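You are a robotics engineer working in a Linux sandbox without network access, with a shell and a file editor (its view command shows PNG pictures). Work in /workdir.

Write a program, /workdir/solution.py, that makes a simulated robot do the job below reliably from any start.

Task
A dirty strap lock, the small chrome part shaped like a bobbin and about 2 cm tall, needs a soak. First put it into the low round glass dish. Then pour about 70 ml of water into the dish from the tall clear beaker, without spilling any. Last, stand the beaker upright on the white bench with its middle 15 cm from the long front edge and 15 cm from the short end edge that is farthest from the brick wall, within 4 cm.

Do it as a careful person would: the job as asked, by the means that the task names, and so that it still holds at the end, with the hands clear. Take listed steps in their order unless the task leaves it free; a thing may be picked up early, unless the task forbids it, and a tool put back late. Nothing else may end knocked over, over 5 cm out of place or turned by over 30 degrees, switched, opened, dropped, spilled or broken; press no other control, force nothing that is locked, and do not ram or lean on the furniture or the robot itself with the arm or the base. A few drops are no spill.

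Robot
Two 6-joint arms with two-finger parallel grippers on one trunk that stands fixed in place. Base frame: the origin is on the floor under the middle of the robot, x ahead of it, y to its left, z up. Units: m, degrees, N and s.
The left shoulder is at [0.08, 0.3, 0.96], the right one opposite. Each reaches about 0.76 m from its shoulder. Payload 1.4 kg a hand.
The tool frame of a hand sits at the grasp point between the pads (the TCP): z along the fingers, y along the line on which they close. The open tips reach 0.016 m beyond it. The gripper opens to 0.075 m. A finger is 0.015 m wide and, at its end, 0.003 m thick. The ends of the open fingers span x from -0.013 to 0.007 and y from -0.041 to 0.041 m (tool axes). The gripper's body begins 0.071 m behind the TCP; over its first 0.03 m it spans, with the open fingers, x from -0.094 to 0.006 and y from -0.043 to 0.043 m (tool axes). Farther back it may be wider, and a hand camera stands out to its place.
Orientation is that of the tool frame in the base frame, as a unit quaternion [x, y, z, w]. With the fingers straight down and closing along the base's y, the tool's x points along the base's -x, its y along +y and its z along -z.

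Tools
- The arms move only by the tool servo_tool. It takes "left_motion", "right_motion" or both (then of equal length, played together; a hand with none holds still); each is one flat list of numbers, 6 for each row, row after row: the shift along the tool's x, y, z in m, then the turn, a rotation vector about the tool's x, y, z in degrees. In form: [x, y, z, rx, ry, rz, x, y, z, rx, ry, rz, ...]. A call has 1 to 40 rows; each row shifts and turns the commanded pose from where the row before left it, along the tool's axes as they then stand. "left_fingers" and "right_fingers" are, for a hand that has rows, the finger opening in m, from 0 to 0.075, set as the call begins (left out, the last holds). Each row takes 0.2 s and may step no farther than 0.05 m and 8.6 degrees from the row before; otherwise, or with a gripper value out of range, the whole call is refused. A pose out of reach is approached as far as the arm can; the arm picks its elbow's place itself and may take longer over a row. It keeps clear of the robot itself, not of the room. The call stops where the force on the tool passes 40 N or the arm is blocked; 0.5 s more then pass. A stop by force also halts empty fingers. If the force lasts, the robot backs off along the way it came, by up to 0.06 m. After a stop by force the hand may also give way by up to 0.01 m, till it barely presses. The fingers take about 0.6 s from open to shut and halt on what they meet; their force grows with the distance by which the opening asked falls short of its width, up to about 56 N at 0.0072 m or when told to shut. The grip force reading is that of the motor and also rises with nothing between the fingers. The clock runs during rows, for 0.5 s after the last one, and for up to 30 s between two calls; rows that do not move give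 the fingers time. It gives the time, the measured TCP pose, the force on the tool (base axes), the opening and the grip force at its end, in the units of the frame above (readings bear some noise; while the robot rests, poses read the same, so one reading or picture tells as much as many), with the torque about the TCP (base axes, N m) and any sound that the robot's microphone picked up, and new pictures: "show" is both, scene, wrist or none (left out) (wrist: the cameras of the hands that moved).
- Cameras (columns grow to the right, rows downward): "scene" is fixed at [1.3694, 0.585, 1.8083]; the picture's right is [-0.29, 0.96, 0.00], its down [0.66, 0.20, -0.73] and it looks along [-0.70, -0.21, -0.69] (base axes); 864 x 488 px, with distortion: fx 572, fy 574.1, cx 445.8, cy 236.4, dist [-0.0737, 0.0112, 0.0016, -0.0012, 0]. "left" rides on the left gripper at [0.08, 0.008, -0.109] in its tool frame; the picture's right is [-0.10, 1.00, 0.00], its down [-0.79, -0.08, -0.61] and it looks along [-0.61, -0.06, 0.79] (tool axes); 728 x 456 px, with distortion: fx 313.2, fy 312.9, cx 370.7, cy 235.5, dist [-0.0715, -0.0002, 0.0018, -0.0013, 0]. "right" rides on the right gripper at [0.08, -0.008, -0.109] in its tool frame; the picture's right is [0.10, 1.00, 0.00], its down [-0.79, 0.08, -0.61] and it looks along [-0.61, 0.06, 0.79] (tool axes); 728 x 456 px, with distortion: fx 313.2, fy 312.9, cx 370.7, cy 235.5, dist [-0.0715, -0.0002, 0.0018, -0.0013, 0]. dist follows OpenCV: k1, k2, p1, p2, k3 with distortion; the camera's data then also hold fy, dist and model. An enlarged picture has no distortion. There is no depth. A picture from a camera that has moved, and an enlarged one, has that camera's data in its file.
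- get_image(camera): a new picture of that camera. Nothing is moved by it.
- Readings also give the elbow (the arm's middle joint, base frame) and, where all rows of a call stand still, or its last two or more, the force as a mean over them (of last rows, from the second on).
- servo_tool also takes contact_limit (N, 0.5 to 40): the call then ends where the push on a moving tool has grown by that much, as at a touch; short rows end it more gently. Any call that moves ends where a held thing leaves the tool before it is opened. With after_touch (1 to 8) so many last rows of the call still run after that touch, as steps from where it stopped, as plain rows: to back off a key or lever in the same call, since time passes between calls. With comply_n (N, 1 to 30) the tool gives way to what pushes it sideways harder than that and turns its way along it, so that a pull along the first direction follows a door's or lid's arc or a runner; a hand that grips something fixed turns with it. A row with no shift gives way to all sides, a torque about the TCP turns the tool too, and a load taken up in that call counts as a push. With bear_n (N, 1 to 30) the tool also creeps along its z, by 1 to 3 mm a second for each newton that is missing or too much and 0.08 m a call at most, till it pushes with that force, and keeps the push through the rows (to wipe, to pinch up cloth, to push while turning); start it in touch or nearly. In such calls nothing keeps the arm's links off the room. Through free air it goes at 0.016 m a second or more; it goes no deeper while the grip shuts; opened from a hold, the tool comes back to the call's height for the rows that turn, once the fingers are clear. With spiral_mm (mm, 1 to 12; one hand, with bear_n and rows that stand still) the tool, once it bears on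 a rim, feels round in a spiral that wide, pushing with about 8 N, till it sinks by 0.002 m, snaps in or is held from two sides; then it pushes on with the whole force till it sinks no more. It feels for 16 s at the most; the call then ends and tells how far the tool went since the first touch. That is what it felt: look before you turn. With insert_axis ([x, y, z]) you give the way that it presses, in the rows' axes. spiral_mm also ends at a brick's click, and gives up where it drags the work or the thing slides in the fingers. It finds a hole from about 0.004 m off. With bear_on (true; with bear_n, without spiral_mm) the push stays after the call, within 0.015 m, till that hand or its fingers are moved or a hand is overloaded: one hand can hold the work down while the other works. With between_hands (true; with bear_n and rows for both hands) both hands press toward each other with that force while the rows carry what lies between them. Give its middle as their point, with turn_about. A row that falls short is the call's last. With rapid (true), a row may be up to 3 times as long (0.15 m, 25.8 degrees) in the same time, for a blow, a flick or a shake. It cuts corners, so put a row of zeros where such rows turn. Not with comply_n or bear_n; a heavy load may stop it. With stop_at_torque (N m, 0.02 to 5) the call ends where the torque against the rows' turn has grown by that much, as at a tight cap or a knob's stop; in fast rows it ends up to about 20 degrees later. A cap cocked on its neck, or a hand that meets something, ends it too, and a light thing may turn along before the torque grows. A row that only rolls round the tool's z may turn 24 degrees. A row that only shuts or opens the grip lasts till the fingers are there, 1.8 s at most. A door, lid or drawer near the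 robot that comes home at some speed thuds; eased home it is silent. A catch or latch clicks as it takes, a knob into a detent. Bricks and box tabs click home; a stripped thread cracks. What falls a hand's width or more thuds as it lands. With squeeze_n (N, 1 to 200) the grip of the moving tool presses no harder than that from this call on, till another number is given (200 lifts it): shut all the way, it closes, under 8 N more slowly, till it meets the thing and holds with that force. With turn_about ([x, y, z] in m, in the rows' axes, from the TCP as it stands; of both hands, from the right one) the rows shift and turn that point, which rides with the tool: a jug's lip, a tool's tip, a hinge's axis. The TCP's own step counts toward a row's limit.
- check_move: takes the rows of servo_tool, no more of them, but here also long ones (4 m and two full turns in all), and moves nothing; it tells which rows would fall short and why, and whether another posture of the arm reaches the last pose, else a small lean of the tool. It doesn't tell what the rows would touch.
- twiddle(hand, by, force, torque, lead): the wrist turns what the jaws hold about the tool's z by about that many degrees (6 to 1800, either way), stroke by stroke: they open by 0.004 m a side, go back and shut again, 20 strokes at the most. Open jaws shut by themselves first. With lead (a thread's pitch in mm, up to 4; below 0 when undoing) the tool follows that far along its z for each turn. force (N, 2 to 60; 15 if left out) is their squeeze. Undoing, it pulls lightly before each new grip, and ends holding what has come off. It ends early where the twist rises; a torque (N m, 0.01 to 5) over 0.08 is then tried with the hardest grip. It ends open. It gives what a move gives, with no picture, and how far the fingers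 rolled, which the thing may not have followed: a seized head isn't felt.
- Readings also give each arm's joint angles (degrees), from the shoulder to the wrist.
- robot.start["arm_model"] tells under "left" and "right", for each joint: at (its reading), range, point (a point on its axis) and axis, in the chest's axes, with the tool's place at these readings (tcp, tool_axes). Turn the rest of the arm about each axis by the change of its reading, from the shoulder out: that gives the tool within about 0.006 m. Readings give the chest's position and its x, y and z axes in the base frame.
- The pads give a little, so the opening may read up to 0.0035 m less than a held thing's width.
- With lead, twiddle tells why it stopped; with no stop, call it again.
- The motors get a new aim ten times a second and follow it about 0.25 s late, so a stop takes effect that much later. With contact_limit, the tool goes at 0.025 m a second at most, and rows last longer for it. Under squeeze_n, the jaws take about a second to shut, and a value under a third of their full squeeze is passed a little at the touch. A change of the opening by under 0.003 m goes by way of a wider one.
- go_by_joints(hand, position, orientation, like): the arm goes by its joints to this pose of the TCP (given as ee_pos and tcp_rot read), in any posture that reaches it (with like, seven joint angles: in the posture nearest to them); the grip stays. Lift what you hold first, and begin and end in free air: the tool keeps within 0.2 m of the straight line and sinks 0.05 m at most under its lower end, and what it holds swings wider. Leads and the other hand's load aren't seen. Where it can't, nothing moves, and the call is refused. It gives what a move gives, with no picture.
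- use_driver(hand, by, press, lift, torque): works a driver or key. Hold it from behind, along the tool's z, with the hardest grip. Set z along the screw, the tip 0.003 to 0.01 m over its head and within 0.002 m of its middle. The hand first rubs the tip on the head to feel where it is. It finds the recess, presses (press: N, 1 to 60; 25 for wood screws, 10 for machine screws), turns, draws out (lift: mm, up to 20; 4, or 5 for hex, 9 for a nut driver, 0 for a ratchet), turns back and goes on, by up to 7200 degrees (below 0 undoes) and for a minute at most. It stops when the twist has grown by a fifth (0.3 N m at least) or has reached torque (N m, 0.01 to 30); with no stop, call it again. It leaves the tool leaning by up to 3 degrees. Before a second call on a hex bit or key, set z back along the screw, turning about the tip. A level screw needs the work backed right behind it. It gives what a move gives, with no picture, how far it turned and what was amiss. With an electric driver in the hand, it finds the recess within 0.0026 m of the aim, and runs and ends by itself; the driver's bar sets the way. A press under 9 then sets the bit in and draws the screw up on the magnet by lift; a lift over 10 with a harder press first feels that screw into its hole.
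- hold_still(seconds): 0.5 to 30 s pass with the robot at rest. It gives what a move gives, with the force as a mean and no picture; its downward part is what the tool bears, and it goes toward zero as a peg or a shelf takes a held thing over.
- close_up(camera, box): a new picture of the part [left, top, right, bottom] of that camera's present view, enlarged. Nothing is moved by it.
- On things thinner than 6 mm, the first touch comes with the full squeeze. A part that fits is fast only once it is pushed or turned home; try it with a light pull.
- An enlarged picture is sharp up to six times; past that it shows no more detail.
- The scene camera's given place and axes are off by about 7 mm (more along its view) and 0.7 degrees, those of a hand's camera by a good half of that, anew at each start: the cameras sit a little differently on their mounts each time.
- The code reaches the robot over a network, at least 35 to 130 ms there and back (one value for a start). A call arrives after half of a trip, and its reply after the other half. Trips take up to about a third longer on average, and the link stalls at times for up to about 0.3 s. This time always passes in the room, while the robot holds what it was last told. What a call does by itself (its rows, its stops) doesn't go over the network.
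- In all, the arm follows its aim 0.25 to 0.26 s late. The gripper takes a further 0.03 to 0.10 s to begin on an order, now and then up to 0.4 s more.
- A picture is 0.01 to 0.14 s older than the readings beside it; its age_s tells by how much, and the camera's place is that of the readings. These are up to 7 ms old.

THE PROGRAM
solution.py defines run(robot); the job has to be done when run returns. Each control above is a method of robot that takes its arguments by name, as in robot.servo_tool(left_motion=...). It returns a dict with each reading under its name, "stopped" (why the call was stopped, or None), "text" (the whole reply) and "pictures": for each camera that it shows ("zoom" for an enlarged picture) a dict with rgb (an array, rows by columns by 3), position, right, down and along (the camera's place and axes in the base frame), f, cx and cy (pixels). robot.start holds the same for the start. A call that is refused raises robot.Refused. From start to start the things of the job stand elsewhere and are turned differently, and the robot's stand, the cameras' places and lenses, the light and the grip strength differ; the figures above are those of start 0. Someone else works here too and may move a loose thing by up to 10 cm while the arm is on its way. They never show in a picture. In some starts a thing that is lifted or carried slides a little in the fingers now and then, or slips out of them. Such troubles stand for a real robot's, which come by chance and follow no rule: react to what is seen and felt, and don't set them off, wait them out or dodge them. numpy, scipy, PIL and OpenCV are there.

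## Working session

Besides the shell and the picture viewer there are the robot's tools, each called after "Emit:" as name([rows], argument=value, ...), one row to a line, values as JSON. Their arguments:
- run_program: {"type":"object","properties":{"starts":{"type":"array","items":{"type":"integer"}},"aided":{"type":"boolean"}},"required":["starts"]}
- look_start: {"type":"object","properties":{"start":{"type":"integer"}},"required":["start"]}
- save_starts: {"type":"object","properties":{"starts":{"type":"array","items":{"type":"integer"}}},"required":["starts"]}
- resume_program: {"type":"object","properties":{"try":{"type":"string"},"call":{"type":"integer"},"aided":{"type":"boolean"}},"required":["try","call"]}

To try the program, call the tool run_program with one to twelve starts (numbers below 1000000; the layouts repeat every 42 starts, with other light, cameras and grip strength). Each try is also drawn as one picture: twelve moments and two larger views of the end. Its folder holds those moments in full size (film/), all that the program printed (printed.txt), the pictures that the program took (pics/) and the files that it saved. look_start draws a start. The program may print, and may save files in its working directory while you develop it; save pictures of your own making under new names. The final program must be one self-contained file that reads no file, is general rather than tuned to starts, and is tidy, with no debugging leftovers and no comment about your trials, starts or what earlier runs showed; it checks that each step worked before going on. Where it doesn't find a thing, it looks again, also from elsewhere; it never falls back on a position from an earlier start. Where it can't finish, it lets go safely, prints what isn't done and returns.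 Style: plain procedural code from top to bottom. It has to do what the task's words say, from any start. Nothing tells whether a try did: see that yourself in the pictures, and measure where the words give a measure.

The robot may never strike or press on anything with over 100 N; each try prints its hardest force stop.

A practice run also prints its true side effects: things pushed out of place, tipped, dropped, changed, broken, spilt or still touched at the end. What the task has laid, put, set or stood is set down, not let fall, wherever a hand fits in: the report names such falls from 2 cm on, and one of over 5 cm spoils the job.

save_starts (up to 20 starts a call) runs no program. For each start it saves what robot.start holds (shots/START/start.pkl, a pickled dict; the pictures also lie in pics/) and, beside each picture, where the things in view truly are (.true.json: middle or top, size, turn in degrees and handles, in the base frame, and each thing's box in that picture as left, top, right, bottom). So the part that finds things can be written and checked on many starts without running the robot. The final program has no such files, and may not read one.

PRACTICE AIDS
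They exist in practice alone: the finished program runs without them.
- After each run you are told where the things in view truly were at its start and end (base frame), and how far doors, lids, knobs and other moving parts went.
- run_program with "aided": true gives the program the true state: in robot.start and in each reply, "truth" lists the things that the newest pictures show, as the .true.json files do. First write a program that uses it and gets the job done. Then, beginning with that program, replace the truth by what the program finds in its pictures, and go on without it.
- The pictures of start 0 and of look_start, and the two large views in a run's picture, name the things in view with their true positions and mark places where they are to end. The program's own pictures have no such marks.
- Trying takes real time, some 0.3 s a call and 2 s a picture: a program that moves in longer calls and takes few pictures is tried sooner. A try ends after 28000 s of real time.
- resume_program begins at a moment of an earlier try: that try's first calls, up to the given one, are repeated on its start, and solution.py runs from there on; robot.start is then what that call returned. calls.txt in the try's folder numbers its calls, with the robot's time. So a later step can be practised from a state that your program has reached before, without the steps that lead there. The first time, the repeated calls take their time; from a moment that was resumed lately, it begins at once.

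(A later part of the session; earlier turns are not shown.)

```bash
cd /workdir && cat src/p2_vision.py
```

```text
# ---------------------------------------------------------------- the things
# All three are round.
# rings: height, radius, degrees that show on either side of the near point from above and from below, half thickness
# walls: height and radius at both ends; inside: the same for the inner wall
# faint, fair, sure: the scores from which a sighting is worth heeding, bears out another, and counts by itself
# grips: the fingers' pitch, the TCP's height, how far it stays short of the axis; way: stops before a grip (back, up, dip)

BEAKER = {"name": "beaker", "height": 0.11, "radius": 0.036, "weight": 2.5, "lift": 0.018, "faint": 0.35, "fair": 0.44, "sure": 0.56,
          "rings": [(0.109, 0.0351, 180, 180, 0.0011), (0.109, 0.0351, 180, 180, -0.0011), (0.0003, 0.0317, 90, 90, 0)],
          "walls": [(0.002, 0.0327, 0.107, 0.0357)], "inside": (0.002, 0.0317, 0.11, 0.034),
          "grips": [(28, 0.064, 0.002), (34, 0.064, 0.002), (21, 0.075, 0.003), (14, 0.086, 0.004), (7, 0.096, 0.006)],
          "way": [(0.13, 0.065, 24), (0.07, 0.012, 3), (0.035, 0.003, 0)], "open": WIDE_OPEN, "gaps": (0.06, 0.0735), "squeeze": 40}
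DISH = {"name": "dish", "height": 0.035, "radius": 0.04, "faint": 0.35, "fair": 0.48, "sure": 0.64,
        "rings": [(0.0344, 0.0389, 180, 180, 0.0012), (0.0344, 0.0389, 180, 180, -0.0012), (0.0003, 0.0347, 90, 90, 0)],
        "walls": [(0.002, 0.0359, 0.032, 0.0397)], "inside": (0.006, 0.035, 0.035, 0.039),
        "grips": [(48, 0.027, 0.001), (42, 0.027, 0.0), (35, 0.031, 0.002), (28, 0.044, 0.014), (22, 0.058, 0.02)],
        "way": [(0.035, 0.06, 0)]}
LOCK = {"name": "strap lock", "height": 0.024, "radius": 0.009, "weight": 0.0, "lift": 0.012, "faint": 0.32, "fair": 0.41, "sure": 0.55,
        "rings": [(0.0003, 0.0087, 90, 180, 0), (0.0056, 0.0087, 135, 90, 0), (0.0074, 0.006, 90, 90, 0), (0.0233, 0.0051, 180, 90, 0)],
        "walls": [(0.0005, 0.009, 0.005, 0.009), (0.008, 0.006, 0.022, 0.006)],
        "grips": [(48, 0.0225, 0.006), (42, 0.0225, 0.006), (58, 0.023, 0.005), (36, 0.0235, 0.007)],
        "way": [(0.13, 0.11, 8), (0.045, 0.05, 0), (0.018, 0.022, 0)], "open": 0.04, "gaps": (0.006, 0.03), "squeeze": 25}
THINGS = (BEAKER, DISH, LOCK)
FALLEN_AXES = [-UP] + [unit(heading(azimuth) - 0.16 * UP) for azimuth in range(0, 360, 20)]
LYING_HEIGHT = 0.008  # of the strap lock's middle, when it lies on its side
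BENCH_TOP, BENCH_THICKNESS = 0.94, 0.03


# ---------------------------------------------------------------- finding things in a picture

def project(picture, points):
    d = points - picture["position"]
    depth = np.maximum(d @ picture["along"], 1e-3)
    x, y = d @ picture["right"] / depth, d @ picture["down"] / depth
    if "dist" in picture:
        k1, k2, p1, p2, _ = picture["dist"]
        r2 = np.minimum(x * x + y * y, 3.0)
        scale = 1 + k1 * r2 + k2 * r2 * r2
        x, y = (x * scale + 2 * p1 * x * y + p2 * (r2 + 2 * x * x),
                y * scale + 2 * p2 * x * y + p1 * (r2 + 2 * y * y))
    return np.stack([picture["cx"] + picture["f"] * x, picture["cy"] + picture.get("fy", picture["f"]) * y], -1)


def on_level(picture, point, height):
    """Where the line of sight through a point meets a level."""
    ray = point - picture["position"]
    return picture["position"] + ray * (height - picture["position"][2]) / ray[2]


def sample(image, pixels):
    """The image's values at the pixels, zero outside of it."""
    spots = pixels.astype(np.float32).reshape(-1, pixels.shape[-2], 2)
    return cv2.remap(image, spots, None, cv2.INTER_LINEAR).reshape(pixels.shape[:-1] + image.shape[2:])


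def blurred(image, sigma):
    return cv2.GaussianBlur(image, (0, 0), sigma)


def edge_field(picture, sigma=1.0):
    """For each pixel its edge's strength (0 to 1) and direction, as a vector of twice the angle, and whether it shows."""
    image = blurred(np.log(picture["rgb"].astype(np.float32) + 20), sigma)
    gx, gy = cv2.Sobel(image, -1, 1, 0, scale=1 / 8), cv2.Sobel(image, -1, 0, 1, scale=1 / 8)
    xx, yy, xy = (gx * gx).mean(2), (gy * gy).mean(2), (gx * gy).mean(2)
    slope = np.sqrt(xx + yy) + 1e-6
    full = slope * (slope + 0.004 + 3 * np.percentile(slope, 25))
    field = np.dstack([xx - yy, 2 * xy, full]) / full[..., None]
    if "hidden" in picture:
        field[picture["hidden"]] = 0
    return field.astype(np.float32)


def outline(thing, foot, axis, eye, count=200):
    """Points on the lines that a thing shows to an eye, and the way of the line at each."""
    height = (eye - foot) @ axis
    toward = eye - foot - height * axis
    away = max(np.linalg.norm(toward), 1e-6)
    near = toward / away
    side = np.cross(axis, near)
    rings = [(h, r, above if height > h else below, thickness) for h, r, above, below, thickness in thing["rings"]]
    spacing = (sum(2 * r * np.radians(arc) for _, r, arc, _ in rings)
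               + sum(2 * (h1 - h0) for h0, _, h1, _ in thing["walls"])) / count
    points, ways = [], []
    for h, r, arc, thickness in rings:
        t = np.radians(np.linspace(-arc, arc, int(2 * r * np.radians(arc) / spacing)))[:, None]
        ring = foot + h * axis + r * (np.cos(t) * near + np.sin(t) * side)
        ways.append(np.cos(t) * side - np.sin(t) * near)
        points.append(ring + thickness * unit(np.cross(ways[-1], ring - eye)))
    for h0, r0, h1, r1 in thing["walls"]:
        graze = np.clip((r0 + (r1 - r0) * (height - h0) / (h1 - h0)) / away, -1, 1)
        for sign in (-1, 1):
            out = graze * near + sign * np.sqrt(1 - graze ** 2) * side
            line = np.linspace(h0 * axis + r0 * out, h1 * axis + r1 * out, int((h1 - h0) / spacing) + 2)
            points.append(foot + line)
            ways.append(unit(line[-1] - line[0]) + 0 * line)
    return np.concatenate(points), np.concatenate(ways)


def edge_keys(picture, points, ways):
    """What the edge field holds where lines run through the points in these ways."""
    u, v = np.moveaxis(unit(project(picture, points + 1e-4 * ways) - project(picture, points)), -1, 0)
    return np.stack([v * v - u * u, -2 * u * v], -1).astype(np.float32)


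def agreement(field, pixels, keys):
    """How well the edges at those of the pixels that show match the keys."""
    found = sample(field, pixels)
    return (found[..., :2] * keys).sum(-1).mean(-1) / np.maximum(found[..., 2].mean(-1), 0.5)


def pixels_a_metre(picture, point):
    return picture["f"] / max((point - picture["position"]) @ picture["along"], 1e-3)


def middle_of(thing, foot, axis):
    return foot + axis * thing["height"] / 2


def skin_of(thing):
    return np.array([thing["radius"] * heading(azimuth) + height * UP
                     for azimuth in range(0, 360, 30) for height in (0, thing["height"])])


def sweep(picture, field, thing, foot, axis, reach, stride):
    """Slide a thing's outline up to reach across the view. Gives the best two (score, foot, axis)."""
    points, ways = outline(thing, foot, axis, picture["position"], 80)
    pixels, keys = project(picture, points).astype(np.float32), edge_keys(picture, points, ways)
    scale = pixels_a_metre(picture, middle_of(thing, foot, axis))
    steps = np.arange(-int(reach * scale / stride), int(reach * scale / stride) + 1) * stride
    shifts = np.stack(np.meshgrid(steps, steps), -1).astype(np.float32)
    scores = np.array([agreement(field, pixels + row[:, None], keys) for row in shifts])
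    peaks = np.argwhere(scores == ndimage.maximum_filter(scores, 7))
    across = np.array([picture["right"], picture["down"]]) / scale
    return best_of([(scores[i, j], foot + shifts[i, j] @ across, axis)
                    for i, j in peaks[np.argsort(-scores[tuple(peaks.T)])[:2]]], 2)


def polish(picture, field, thing, foot, axis, spread, swing, doubt):
    """Better a pose by ever smaller trial moves, at first of spread (m) and swing (degrees)."""
    dice = np.random.default_rng(0)
    for size in np.geomspace(1, 0.12, 10):
        points, ways = outline(thing, foot, axis, picture["position"])
        pivot = points.mean(0)
        moves = dice.normal(size=(160, 7)) * (dice.random((160, 7)) < 0.6) * size
        moves[0] = 0
        pivots = pivot + spread * (moves[:, :3] + moves[:, 3:4] * (pivot - picture["position"]) / (2 * thing["radius"]))
        spins = turn(moves[:, 4:] * swing)
        trials = (points - pivot) @ np.swapaxes(spins, 1, 2) + pivots[:, None]
        feet, axes = spins @ (foot - pivot) + pivots, spins @ axis
        scores = agreement(field, project(picture, trials), edge_keys(picture, points, ways)) - doubt(feet, axes)
        foot, axis = feet[scores.argmax()], axes[scores.argmax()]
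    return scores.max(), foot, axis


def fit(picture, thing, middle, axes, reach, depth, lean):
    """Find a thing whose middle is up to reach across the view and depth along it from a guess,
    leaning up to lean from one of the axes. Gives (score, foot, axis)."""
    eye = picture["position"]
    distance, view, scale = np.linalg.norm(middle - eye), unit(middle - eye), pixels_a_metre(picture, middle)

    def doubt(feet, tried):
        off = np.linalg.norm(middle_of(thing, feet, tried) - eye, axis=-1) - distance
        leaning = np.degrees(np.arccos(np.clip(tried @ np.transpose(axes), -1, 1))).min(-1)
        return 0.02 * (off / depth) ** 2 + 0.02 * (leaning / lean) ** 2

    slack = max(1 / scale, 0.03 * thing["radius"], reach / 60)
    layers = round(depth / distance * max(thing["radius"], thing["height"] / 2) / (2 * slack))
    rolls = round(np.radians(lean) * thing["height"] / (4 * slack))
    field = edge_field(picture)
    rough = blurred(field, slack * scale)
    found = []
    for axis in [turn(view * lean * k / (rolls + 0.5)) @ a for a in axes for k in range(-rolls, rolls + 1)]:
        for layer in range(-layers, layers + 1):
            foot = middle + view * depth * layer / (layers + 0.5) - axis * thing["height"] / 2
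            found += sweep(picture, rough, thing, foot, axis, reach, 1.5 * slack * scale)
    for sigma, spread, keep in ((slack * scale / 2, slack, 6), (0.7, slack / 2, 3)):
        level = blurred(field, sigma)
        swing = min(lean / 3, np.degrees(spread / thing["radius"]))
        found = [polish(picture, level, thing, foot, axis, spread, swing, doubt) for _, foot, axis in best_of(found, keep)]
    return best_of(found, 1)[0]


def in_view(picture, points, margin=0):
    pixels = project(picture, points)
    return ((pixels >= margin) & (pixels < np.array(picture["rgb"].shape[1::-1]) - margin)).all(-1)


def apart(guesses, keep):
    """The best places, out of (score, place), that don't lie close together."""
    kept = []
    for _, place in best_of(guesses, len(guesses)):
        if len(kept) < keep and all(length(place - other) > 0.02 for other in kept):
            kept.append(place)
    note('guesses', [m[:2].round(2).tolist() for m in kept])  #D
    return kept


def may_be_lock(picture, middle, axis):
    """No hand hides the place, and but for the strap lock's flat underside, its chrome is neither coloured nor dark."""
    pixels = project(picture, middle + (skin_of(LOCK) - skin_of(LOCK).mean(0)) / 2)
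    colour = np.median(sample(picture["rgb"], pixels), 0)
    pale = colour.max() > 50 and colour.min() > 0.58 * colour.max()
    return (pale or axis[2] < -0.5) and sample(np.uint8(~picture["hidden"]), pixels).all()


def likely_places(picture, thing, cells):
    """Middles of what looks most like the thing around the given spots of the bench, as (score, middle)."""
    field, levels, found = edge_field(picture, 0.7), {}, []
    for cell in cells[in_view(picture, cells, -20)]:
        sigma = max(round(0.05 * thing["radius"] * pixels_a_metre(picture, cell)), 0.7)
        if sigma not in levels:
            levels[sigma] = blurred(field, sigma)
        found += sweep(picture, levels[sigma], thing, cell, UP, 0.055, 1.4 * sigma)
    height = BENCH_TOP + thing["height"] / 2
    found = [(score, on_level(picture, middle_of(thing, foot, UP), height)) for score, foot, _ in found]
    return [(score, middle) for score, middle in found if thing is not LOCK or may_be_lock(picture, middle, UP)]


def find_corner(picture):
    """The bench's front corner that is away from the brick wall, as a pose with x into the bench
    and y along its front, and about the length (m) seen of the worse seen of the two edges."""
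    rgb = blurred(picture["rgb"].astype(np.float32), 0.7)
    warmth = (rgb[..., 0] - rgb[..., 2]) / (rgb[..., 0] + 10)
    wood = np.clip((warmth - 0.3) / 0.15, 0, 1) * (rgb[..., 1] > 0.45 * rgb[..., 0])
    white = np.clip((0.45 - np.abs(warmth)) / 0.15, 0, 1) * np.clip((rgb.min(2) - 50) / 30, 0, 1)
    pivot = np.array([0.5, -0.3, BENCH_TOP])

    def borders(field, inward, along, spots):
        """For each offset of an edge and place of the corner, the length of bench border from there on."""
        lines = pivot + spots[:, None] * inward
        lines[(picture["position"] - lines) @ inward < 0, 2] -= BENCH_THICKNESS
        points = lines[:, None] + np.arange(spots[0], 0.65, spots[1] - spots[0])[:, None] * along
        outer, on, inner, inside = (project(picture, points + step * inward) for step in (-0.005, 0, 0.005, 0.04))
        line = (sample(field, on)[..., :2] * edge_keys(picture, points, along)).sum(-1)
        floor = sample(wood, outer) * (1 - sample(wood, inner))
        votes = (0.6 * floor + line) * sample(white, inside) - sample(wood, inside) - 0.15 * in_view(picture, points)
        return np.cumsum(votes[:, ::-1], 1)[:, ::-1][:, :len(spots)] * (spots[1] - spots[0])

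    yaw = 0
    for sigma, turns, spots in ((2.0, np.arange(-60, 61, 1.0), np.arange(-0.4, 0.4, 0.008)),
                                (1.0, np.arange(-1.5, 1.6, 0.25), np.arange(-0.03, 0.03, 0.002))):
        field, found = edge_field(picture, sigma), []
        for angle in yaw + turns:
            x, y = heading(angle), heading(angle + 90)
            front, end = borders(field, x, y, spots), borders(field, y, x, spots).T
            i, j = np.unravel_index((front + end).argmax(), front.shape)
            found.append((front[i, j] + end[i, j], angle, pivot + spots[i] * x + spots[j] * y, min(front[i, j], end[i, j])))
        _, yaw, pivot, seen = best_of(found, 1)[0]
    return make_pose(pivot, turn(yaw * UP)), seen
```

```bash
cd /workdir && cat src/p3_look.py src/p4_plan.py
```

```text
# ---------------------------------------------------------------- the hands' shapes and cameras
# In tool axes, with a finger's y counted outward from its pad. A ball is x, y, z and radius.

FINGER_BALLS = np.array([[0.001, 0.002, 0.011, 0.004], [-0.001, 0.003, -0.005, 0.006], [-0.003, 0.006, -0.025, 0.009],
                         [-0.005, 0.011, -0.045, 0.012], [-0.006, 0.011, -0.062, 0.014], [-0.022, 0.003, -0.013, 0.007],
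                         [-0.045, 0.006, -0.04, 0.01], [-0.085, 0.01, -0.065, 0.015], [-0.045, 0.008, -0.065, 0.018]])
BODY_BALLS = np.array([[-0.044, 0, -0.11, 0.045], [-0.044, 0, -0.17, 0.04], [-0.044, 0, -0.24, 0.045],
                       [-0.005, 0, -0.08, 0.014], [0.02, 0, -0.12, 0.012], [0.05, 0, -0.12, 0.012], [0.087, 0, -0.12, 0.018]])
FINGER_EDGES = np.array([[[0.005, 0.0054, 0.004], [0.005, 0.0079, -0.01]], [[0.005, 0.0114, -0.019], [0.005, 0.0239, -0.049]],
                         [[-0.012, 0.0, 0.003], [-0.055, 0.0, -0.0477]]])
FINGER_CORNERS = np.array([[0.005, 0, 0.015], [0.005, 0.004, 0.015], [-0.005, 0, 0.013], [0.005, 0.024, -0.049],
                           [0.005, 0.024, -0.068], [0.005, 0, -0.068], [-0.075, 0, -0.068]])
PALM_CORNERS = np.array([[x, y, z] for x in (0.005, -0.09) for y in (-0.06, 0.06) for z in (-0.065, -0.105)])
WRIST_CORNERS = np.array([[x, y, z] for x in (-0.008, -0.08) for y in (-0.036, 0.036) for z in (-0.1, -0.26)])


def both_fingers(points, gap):
    left = points.copy()
    left[..., 1] += gap / 2
    right = left.copy()
    right[..., 1] *= -1
    return np.concatenate([left, right])


def hand_balls(gap):
    return np.concatenate([both_fingers(FINGER_BALLS, gap), BODY_BALLS])


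def carried(picture, pose):
    """The picture with its camera's place and axes put through a pose."""
    axes = {key: pose[:3, :3] @ picture[key] for key in ("right", "down", "along")}
    return {**picture, **axes, "position": apply(pose, np.array(picture["position"]))}


def hand_lens(arm, picture):
    """A hand's camera in tool axes, moved on its mount till the fingers' edges lie where it sees them."""
    lens = carried(picture, np.linalg.inv(arm["read"]))
    edges = both_fingers(FINGER_EDGES, arm["gap"])
    points = np.linspace(edges[:, 0], edges[:, 1], 15).reshape(-1, 3)
    keys = edge_keys(lens, points, np.tile(unit(edges[:, 1] - edges[:, 0]), (15, 1)))
    field, offset = edge_field(lens), np.zeros(3)
    for sigma, reach in ((2.5, 0.013), (0.5, 0.002)):
        trials = offset + np.stack(np.meshgrid(*[np.linspace(-reach, reach, 19)] * 3), -1).reshape(-1, 3)
        offset = trials[agreement(blurred(field, sigma), project(lens, points + trials[:, None]), keys).argmax()]
    note('mount', offset * 1000)  #D
    return {**lens, "position": lens["position"] - offset}


def camera_now(world, camera):
    if camera == "scene":
        return world["scene"]
    return carried(world["arms"][camera]["lens"], where(world["arms"][camera], "read"))


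def hidden_parts(world, camera, picture, middle):
    """The pixels in which the camera's own hand shows, or a hand or its load stands before a point."""
    hidden = np.zeros(picture["rgb"].shape[:2], np.uint8)
    for hand, arm in world["arms"].items():
        parts = [*np.split(both_fingers(FINGER_CORNERS, arm["gap"]), 2), PALM_CORNERS, WRIST_CORNERS]
        if arm["held"] is BEAKER and camera != hand:
            parts.append(apply(np.linalg.inv(arm["grip"]), skin_of(BEAKER)))
        for part in parts:
            corners = apply(where(arm, "read"), part)
            ahead = ((corners - picture["position"]) @ picture["along"]).min() > 0.01
            if ahead and (camera == hand or (middle - corners.mean(0)) @ picture["along"] > 0.012):
                hull = cv2.convexHull(project(picture, corners).astype(np.int32))
                cv2.fillConvexPoly(hidden, hull, 1)
                cv2.polylines(hidden, [hull], True, 1, 5)
    return hidden > 0


def look(world, camera, middle, radius):
    """A new picture of a ball-shaped region, as much enlarged as it allows."""
    lens = camera_now(world, camera)
    size = np.array(lens["rgb"].shape[1::-1])
    pixels = project(lens, middle + radius * np.array([lens["right"], lens["down"], -lens["right"], -lens["down"]]))
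    half = size / 2 * np.clip((np.ptp(pixels, axis=0) / size).max(), 1 / 6, 1)
    centre = np.clip((pixels.min(0) + pixels.max(0)) / 2, half, size - half)
    box = [int(round(v)) for v in (*(centre - half), *(centre + half))]
    reply = world["robot"].close_up(camera=camera, box=box)
    keep_truth(reply)  #D
    picture = {**reply["pictures"]["zoom"], **{key: lens[key] for key in ("position", "right", "down", "along")}}
    return {**picture, "hidden": hidden_parts(world, camera, picture, middle)}


def view_room(world, arm, pose, points):
    """By how much the scene camera's lines of sight to the points pass clear of an arm in this pose."""
    hinges = arm_chain(arm["hand"], joints_for(arm["hand"], as_read(arm, pose[None]))[0])[1][0] - arm["shift"]
    links = np.linspace(hinges[1:3], hinges[2:4], 8).reshape(-1, 3)
    hand = hand_balls(arm["gap"])
    centres = np.concatenate([links, apply(pose, hand[:, :3])]) - points[:, None]
    radii = np.concatenate([np.full(len(links), 0.05), hand[:, 3]])
    rays = unit(world["scene"]["position"] - points)[:, None]
    nearest = np.maximum((centres * rays).sum(-1, keepdims=True), 0) * rays
    return (length(centres - nearest) - radii).min(-1)


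def open_view(world, points):
    return np.min([view_room(world, arm, where(arm), points) for arm in world["arms"].values()], 0)


# ---------------------------------------------------------------- keeping track of the things
# world["seen"] holds the middle and the axis of each thing on the bench, world["seen by"] the camera that saw it.

def seek(world, camera, thing, guess, axes, reach, lean=None, least="faint"):
    """Look closely for a thing near a guess of its middle. Gives the sighting, or None."""
    picture = look(world, camera, guess, reach + np.hypot(thing["radius"], thing["height"] / 2))
    depth = 0.03 if camera == "scene" else 1.3 * reach
    score, foot, axis = fit(picture, thing, guess, axes, reach, depth, lean or (1 if camera == "scene" else 6))
    middle = middle_of(thing, foot, axis)
    aside = length(np.cross(middle - guess, unit(middle - picture["position"])))
    seen = score > thing[least] and aside < 1.2 * reach + 0.003 and (thing is not LOCK or may_be_lock(picture, middle, axis))
    log_fit(world, camera, thing, picture, guess, score, seen, foot, axis, axes, reach, depth, lean)  #D
    return {"score": score, "middle": middle, "axis": axis, "camera": camera, "picture": picture} if seen else None


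def score_of(found):
    return found["score"] if found else 0


def spot(world, camera, thing, guess, reach, fallen_too=False):
    """Seek a thing that rests on the bench; the strap lock may have fallen on its side or its head."""
    found = seek(world, camera, thing, guess, [UP], reach)
    if fallen_too and thing is LOCK and score_of(found) < thing["sure"]:
        found = max(found, seek(world, camera, thing, guess, FALLEN_AXES, reach, 12), key=score_of)
    if not found:
        return None
    upness = round(found["axis"][2])
    height = BENCH_TOP + (thing["height"] / 2 if upness else LYING_HEIGHT)
    middle = on_level(found["picture"], found["middle"], height) if camera == "scene" else found["middle"]
    return {**found, "middle": middle * FLAT + height * UP, "axis": upness * UP if upness else found["axis"]}


def remember(world, thing, found):
    world["seen"][thing["name"]] = (found["middle"], found["axis"])
    world["seen by"][thing["name"]] = found["camera"]


def bench_grid(world, inward, along):
    return apply(world["bench"], np.array([[x, y, 0] for x in inward for y in along]))


def bench_tiles(world, camera):
    """Pictures that cover the front part of the bench, each with its share of spots."""
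    shares = [bench_grid(world, (0.05, 0.13, 0.21, 0.29), along + np.array([-0.08, 0, 0.08])) for along in (0.15, 0.39, 0.63, 0.87)]
    return [(look(world, camera, cells.mean(0) + 0.03 * UP, 0.2), cells)
            for cells in shares if in_view(camera_now(world, camera), cells).any()]


def look_alikes(world, camera, thing):
    """The middles of what a camera sees on the bench that is most like the upright thing."""
    return apart([guess for picture, cells in bench_tiles(world, camera) for guess in likely_places(picture, thing, cells)], 8)


def small_changes(world):
    """Where the bench has changed, on a spot as large as the strap lock, since the hand set out for that."""
    guesses = []
    for (earlier, _), (picture, cells) in zip(world["earlier tiles"], bench_tiles(world, "scene")):
        scale = pixels_a_metre(picture, cells.mean(0))
        change = np.log((picture["rgb"] + np.float32(20)) / (earlier["rgb"] + np.float32(20))).mean(2)
        change = np.abs(blurred(change, 0.001 * scale) - blurred(change, 0.005 * scale))
        blobs = blurred(change, 0.006 * scale) - 2 * blurred(change, 0.02 * scale)
        spots = cells.mean(0) + np.mgrid[-0.17:0.17:0.003, -0.14:0.14:0.003, LYING_HEIGHT:1].reshape(3, -1).T
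        guesses += list(zip(sample(blobs, project(picture, spots)) * (open_view(world, spots) > 0.015), spots))
    return apart([guess for guess in guesses if guess[0] > 0.008], 4)


def place_of(world, thing):
    return world["seen"][thing["name"]][0] * FLAT + BENCH_TOP * UP


def is_lying(world, thing):
    return abs(world["seen"][thing["name"]][1][2]) < 0.5


def on_bench(world):
    """The things that stand by themselves: not in a hand, nor in the dish."""
    held = [arm["held"] for arm in world["arms"].values()]
    return [thing for thing in THINGS if thing not in held and not (thing is LOCK and world["lock in dish"])]


def others_than(world, *things):
    return [thing for thing in on_bench(world) if thing not in things and thing["name"] in world["seen"]]


def check_glasses(world):
    """Make sure that the glasses on the bench have stayed where they were, as far as the scene camera can see them.
    An arm before a glass can set off a false alarm, so each alarm asks for a clearer view from then on."""
    for thing in others_than(world, LOCK):
        before = world["seen"][thing["name"]][0]
        if world["seen by"][thing["name"]] == "scene" and open_view(world, before[None])[0] > world["clear view"]:
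            found = spot(world, "scene", thing, before, 0.03)
            if not found or length(found["middle"] - before) > 0.01:
                world["clear view"] += 0.02
                raise Retry(f"the {thing['name']} is not seen where it was")
            remember(world, thing, found)


def correct(arm, supposed, true, spin):
    """Revise where a hand is taken to be, given where a point that rides with it truly is, and a turn about that."""
    pose = where(arm, "read")
    arm["shift"] = arm["read"][:3, 3] - true - spin @ (pose[:3, 3] - supposed)
    arm["twist"] = arm["read"][:3, :3].T @ spin @ pose[:3, :3]
    note('  shift', arm['hand'], arm['shift'] * 1000, 'twist', Rotation.from_matrix(arm['twist']).as_rotvec(degrees=True))  #D


def sighted(world, arm, thing, reach, least="faint"):
    """Look for a thing with the hand's camera, and learn from that where the hand truly is."""
    middle, axis = world["seen"][thing["name"]]
    found = seek(world, arm["hand"], thing, middle, [axis], reach, 15 if is_lying(world, thing) else None, least)
    if found:
        correct(arm, found["middle"], middle, np.eye(3) if thing is LOCK else turn(np.degrees(np.cross(found["axis"], UP))))
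    return bool(found)


def sight(world, arm, thing, reach):
    if not sighted(world, arm, thing, reach):
        raise Retry(f"the {arm['hand']} hand doesn't see the {thing['name']} where it was")


def held_beaker(arm):
    """The middle and the axis of the beaker in a hand."""
    stand = where(arm, "read") @ np.linalg.inv(arm["grip"])
    return middle_of(BEAKER, stand[:3, 3], stand[:3, 2]), stand[:3, 2]


def watch_beaker(world, arm, cameras):
    """Learn where a hand truly is from where other cameras see its beaker; each tells most across its view."""
    middle, axis = held_beaker(arm)
    weights, pull, axes = np.diag(1 / np.array([0.008, 0.008, 0.005]) ** 2), np.zeros(3), axis
    for camera in cameras:
        found = seek(world, camera, BEAKER, middle, [axis], 0.022, 3, "fair")
        if found:
            view = unit(middle - found["picture"]["position"])
            weight = np.linalg.inv(0.002 ** 2 * np.eye(3) + (0.02 if camera == "scene" else 0.008) ** 2 * np.outer(view, view))
            weights, pull, axes = weights + weight, pull + weight @ (found["middle"] - middle), axes + found["axis"]
    correct(arm, middle, middle + np.linalg.solve(weights, pull), turn(np.degrees(np.cross(axis, unit(axes)))))
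    log_pour(world, arm)  #D


# ---------------------------------------------------------------- planning
# Choices are made by cost: about 1 is a little awkward, HOPELESS can't be done.
# A grip is the tool's pose in the frame of a thing: at its foot, z up its axis, x the way the hand faces.

HOPELESS, RELAY_COST = 100, 3
SWINGS = np.arange(-60, 61, 12)  # of the hand, away from straight out
FREE_STRIP = (0.06, 0.21)  # the part of the bench, from its front edge, where loads travel and rest


def grips_of(thing):
    return np.array([make_pose([-short, 0, height], tool_axes(0, pitch)) for pitch, height, short in thing["grips"]])


def off_strip(world, points):
    inward = (points - world["bench"][:3, 3]) @ world["bench"][:3, 0]
    return np.maximum(FREE_STRIP[0] - inward, 0) + np.maximum(inward - FREE_STRIP[1], 0) / 2


def clearance(world, centres, radii, others):
    """The least distance from balls to the other things."""
    least = np.full(centres.shape[:-2], 1.0)
    for thing in others:
        d = centres - place_of(world, thing)
        out, over = np.hypot(d[..., 0], d[..., 1]) - thing["radius"], d[..., 2] - thing["height"]
        away = np.hypot(np.maximum(out, 0), np.maximum(over, 0)) + np.minimum(np.maximum(out, over), 0)
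        least = np.minimum(least, (away - radii).min(-1))
    return least


def hand_cost(world, arm, poses, gap, others):
    """What tool poses cost for being near the arm's limits, the bench and the other things."""
    joints, short = joints_for(arm["hand"], as_read(arm, poses))
    room = np.delete(np.minimum(joints - JOINT_MIN, JOINT_MAX - joints), 2, -1).min(-1)
    balls = hand_balls(gap)
    centres = apply(poses, balls[:, :3])
    over_bench = (centres[..., 2] - balls[:, 3]).min(-1) - BENCH_TOP
    return (5 * np.exp(short / 0.008) + 5 * np.exp(-room / 5) + 2 * np.exp(-over_bench / 0.006)
            + 10 * np.exp(-clearance(world, centres, balls[:, 3], others) / 0.008))


def load_cost(world, thing, stands, others):
    """What poses of a carried thing cost for being near the others, high up or off the free strip."""
    feet, room = stands[..., :3, 3], clearance(world, apply(stands, skin_of(thing)), 0, others)
    return (10 * np.exp(-room / 0.008) + (off_strip(world, feet) / 0.03) ** 2
            + ((feet[..., 2] - BENCH_TOP - thing["lift"]) / (0.015 if thing is BEAKER else 0.04)) ** 2)


def reaching(world, arm, thing, grips, spots):
    """For each grip and each spot, the cost and the tool's pose of the best way to a thing there."""
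    facing = azimuth_of(spots + arm["shift"] - TURRET[arm["hand"]])[:, None] + SWINGS
    poses = make_pose(spots[:, None], turn(facing[..., None] * UP)) @ grips[:, None, None]
    gripped = LOCK if thing is DISH else thing
    others = others_than(world, thing, gripped)
    stops = [(0, 0, 0), *thing["way"], np.mean(thing["way"][:2], axis=0)]
    costs = np.max([hand_cost(world, arm, backed(poses, *stop), gripped["open"], others) for stop in stops], 0)
    costs += (SWINGS / 60) ** 2 + 0.2 * np.arange(len(grips))[:, None, None]
    if is_lying(world, thing):
        costs += 1.5 * np.sin(2 * np.radians(facing - azimuth_of(world["seen"][thing["name"]][1]))) ** 2
    best = costs.argmin(-1)
    return costs.min(-1), np.take_along_axis(poses, best[..., None, None, None], 2)[:, :, 0]


def resting_spots(world, thing, near):
    """Spots where a thing may be stood for a while, the given one first, and what each costs."""
    spots = bench_grid(world, np.linspace(*FREE_STRIP, 6), np.arange(0.1, 0.8, 0.025))
    spots = np.vstack([near, spots[length(spots - apply(world["bench"], BEAKER_PLACE)) > 0.07]])
    room = clearance(world, spots[:, None], thing["radius"], others_than(world, thing))
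    return spots, 20 * np.exp(-room / 0.012) + (off_strip(world, spots) / 0.02) ** 2 + 2 * length(spots - near)


def choose(world, thing, ending_cost, holder=None):
    """Choose the arm and the grip with which to move a thing toward the step's ending. Gives them
    and a spot at which it has to change hands or grips first, or None if it needn't."""
    here = place_of(world, thing) if holder is None else place_below(holder)
    spots, spot_costs = resting_spots(world, thing, here)
    grips = grips_of(thing)
    tables = [(arm, grips, reaching(world, arm, thing, grips, spots)[0], ending_cost(world, arm, grips))
              for arm in world["arms"].values()]
    onward = RELAY_COST + spot_costs + np.min([costs + endings[:, None] for _, _, costs, endings in tables], (0, 1))
    if holder is not None:
        grips = holder["grip"][None]
        tables = [(holder, grips, reaching(world, holder, thing, grips, spots)[0], ending_cost(world, holder, grips))]
    options = []
    for arm, grips, costs, endings in tables:
        for grip, cost, ending in zip(grips, costs, endings):
            first = cost[0] if holder is None else 0
            options.append((first + ending, arm, grip, None))
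            options.append((first + (cost + onward).min(), arm, grip, spots[(cost + onward).argmin()]))
    cost, arm, grip, relay = min(options, key=lambda option: option[0])
    note('choose', thing['name'], round(cost, 1), arm['hand'], grip[:3, 3] * 1000, round(np.degrees(np.arcsin(-grip[2, 2]))), None if relay is None else relay * 100)  #D
    if cost > HOPELESS:
        raise GiveUp(f"no way was found to move the {thing['name']} within the arms' reach")
    return arm, grip, relay


def stand_of(arm):
    """The pose of the thing that an arm holds."""
    return where(arm) @ np.linalg.inv(arm["grip"])


def place_below(arm):
    return stand_of(arm)[:3, 3] * FLAT + BENCH_TOP * UP


def goal_of(world):
    """The beaker's last place, a little off the mark should the dish stand close to it."""
    mark = apply(world["bench"], BEAKER_PLACE)
    away = mark - place_of(world, DISH)
    return mark + unit(away) * np.clip(0.095 - length(away), 0, 0.025)


def route(world, arm, target, gap):
    """Poses to go through on the way to a target: the straight line, bent by trials till it costs least."""
    parts = np.linspace(0, 1, 33)
    line = between(where(arm), target, parts)
    weights = np.maximum(1 - np.abs(4 * parts[:, None] - [1, 2, 3]), 0)
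    dice, bends, others = np.random.default_rng(0), np.zeros((3, 3)), others_than(world)
    for spread in (0.1, 0.06, 0.04, 0.025, 0.015, 0.01):
        trials = dice.normal(size=(120, 1, 3)) + 0.6 * dice.normal(size=(120, 3, 3))
        trials = bends + spread * np.linspace(0, 1, 120)[:, None, None] * trials * [1, 1, 0.15 if arm["held"] is BEAKER else 0.7]
        paths = shifted(line, weights @ trials)
        costs = hand_cost(world, arm, paths, gap, others)
        if arm["held"]:
            costs += load_cost(world, arm["held"], paths @ np.linalg.inv(arm["grip"]), others)
        steps = length(np.diff(paths[..., :3, 3], axis=1))
        best = ((steps * (5 + 10 * costs[:, 1:])).sum(1) + 0.3 * costs.max(1)).argmin()
        bends = trials[best]
    note('route', arm['hand'], costs[best, [0, -1]], costs[best].max().round(1), (paths[best, ::8, :3, 3] * 100).round().astype(int).tolist())  #D
    if costs[best].max() > 12 + 2 * costs[best, [0, -1]].max():
        raise Retry(f"the {arm['hand']} hand has no clear way")
    return paths[best, 8::8]


def lookout(arm, azimuth, pitch=45, radius=0.26):
    """A pose near the shoulder and above all that stands on the bench."""
    return make_pose(TURRET[arm["hand"]] + radius * heading(azimuth) + 0.15 * UP - arm["shift"], tool_axes(azimuth, pitch))


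def parking(world, arm):
    """The pose, turned outward, in which an arm hides least of the work from the scene camera."""
    points = np.array([middle for middle, _ in world["seen"].values()] + [apply(world["bench"], BEAKER_PLACE)])
    strip = bench_grid(world, FREE_STRIP, np.arange(0.1, 0.8, 0.05))
    poses = [lookout(arm, SIDE[arm["hand"]] * azimuth) for azimuth in (20, 35, 5, 50)]
    return min(poses, key=lambda pose: np.maximum(0.07 - view_room(world, arm, pose, points), 0).sum()
               + 0.1 * (view_room(world, arm, pose, strip) < 0.03).mean())


def pouring(world, facing, way, tilts):
    """Poses of the beaker as it tips toward the dish, with the hand facing one way and the water going another.
    Its lip comes beside the strap lock in the dish's middle, as low as the bench and the dish's rim allow."""
    ahead, angles = heading(way), np.radians(tilts)
    aim = place_of(world, DISH) + 0.011 * heading(way + np.copysign(90, way - facing))
    spins = turn(np.outer(tilts, np.cross(UP, ahead)))
    past = np.interp(tilts, [0, 30, 55], [-0.072, -0.035, 0.004])
    over_bench = np.interp(tilts, [0, 50], [BEAKER["lift"] + 0.007, 0.016]) + BEAKER["height"] * np.cos(angles)
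    over_rim = DISH["height"] + 0.011 + (DISH["radius"] + past) / np.tan(angles + 1e-6)
    lips = aim + np.outer(past, ahead) + np.outer(np.maximum(over_bench, over_rim), UP)
    return make_pose(lips - spins @ (0.035 * ahead + BEAKER["height"] * UP), spins @ turn(facing * UP))


def best_pour(world, arm, grips):
    """For each grip the cost of the best pour, the way that the hand faces in it, and the way of the water.
    The water leaves well ahead of the lower finger, and rather toward the other hand, which watches."""
    outward = azimuth_of(place_of(world, DISH) + arm["shift"] - TURRET[arm["hand"]])
    options = np.array([(swing, aside) for swing in SWINGS for aside in (-68, -55, -40, 40, 55, 68)])
    ways = outward + np.cumsum(options, 1)
    stands = np.array([pouring(world, facing, way, np.array([0, 25, 50, 62, 73])) for facing, way in ways])
    poses = stands @ grips[:, None, None]
    costs = (hand_cost(world, arm, poses, 0.07, [DISH]) + np.clip(6 - 150 * spare_reach(arm, poses), 0, 6)).max(-1)
    costs += (options[:, 0] / 60) ** 2 + (68 - np.abs(options[:, 1])) / 60 + (off_strip(world, stands[:, 0, :3, 3]) / 0.025) ** 2
    costs += 1 - np.cos(np.radians(ways[:, 1] - azimuth_of(TURRET[OTHER[arm["hand"]]] - place_of(world, DISH))))
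    if arm["held"]:
        costs += 4 * length((stands[:, 0] - stand_of(arm))[:, :3, 3]) - 4 * length(place_of(world, DISH) - stand_of(arm)[:3, 3])
    costs += ((grips[:, 2, 3] - grips_of(BEAKER)[0, 2, 3]) / 0.013)[:, None] ** 2
    return costs.min(1), ways[costs.argmin(1)]


def dish_cost(world, arm, grips):
    return np.full(len(grips), 2 * reaching(world, arm, DISH, grips_of(DISH), place_of(world, DISH)[None])[0].min())


def place_cost(world, arm, grips):
    return reaching(world, arm, BEAKER, grips, world["place"][None])[0][:, 0]


def pour_cost(world, arm, grips):
    return best_pour(world, arm, grips)[0] + np.minimum(place_cost(world, arm, grips), RELAY_COST)


def place_aside(world):
    """Where the beaker had best stand while the strap lock is handled: where it is, unless it is much in the way."""
    spots, costs = resting_spots(world, BEAKER, place_of(world, BEAKER))
    moving = np.array([reaching(world, arm, BEAKER, grips_of(BEAKER), spots)[0] for arm in world["arms"].values()])
    costs += 2 * RELAY_COST + (moving + moving[..., :1]).min((0, 1))
    costs[0] = 0
    for index, place in enumerate(spots):
        supposed = {**world, "seen": {**world["seen"], "beaker": (place, UP)}}
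        for thing in (LOCK, DISH):
            costs[index] += min(reaching(supposed, arm, thing, grips_of(thing), place_of(world, thing)[None])[0].min()
                                for arm in world["arms"].values())
    note('aside', costs[0].round(1), costs.min().round(1), spots[costs.argmin()] * 100)  #D
    return spots[costs.argmin()]
```

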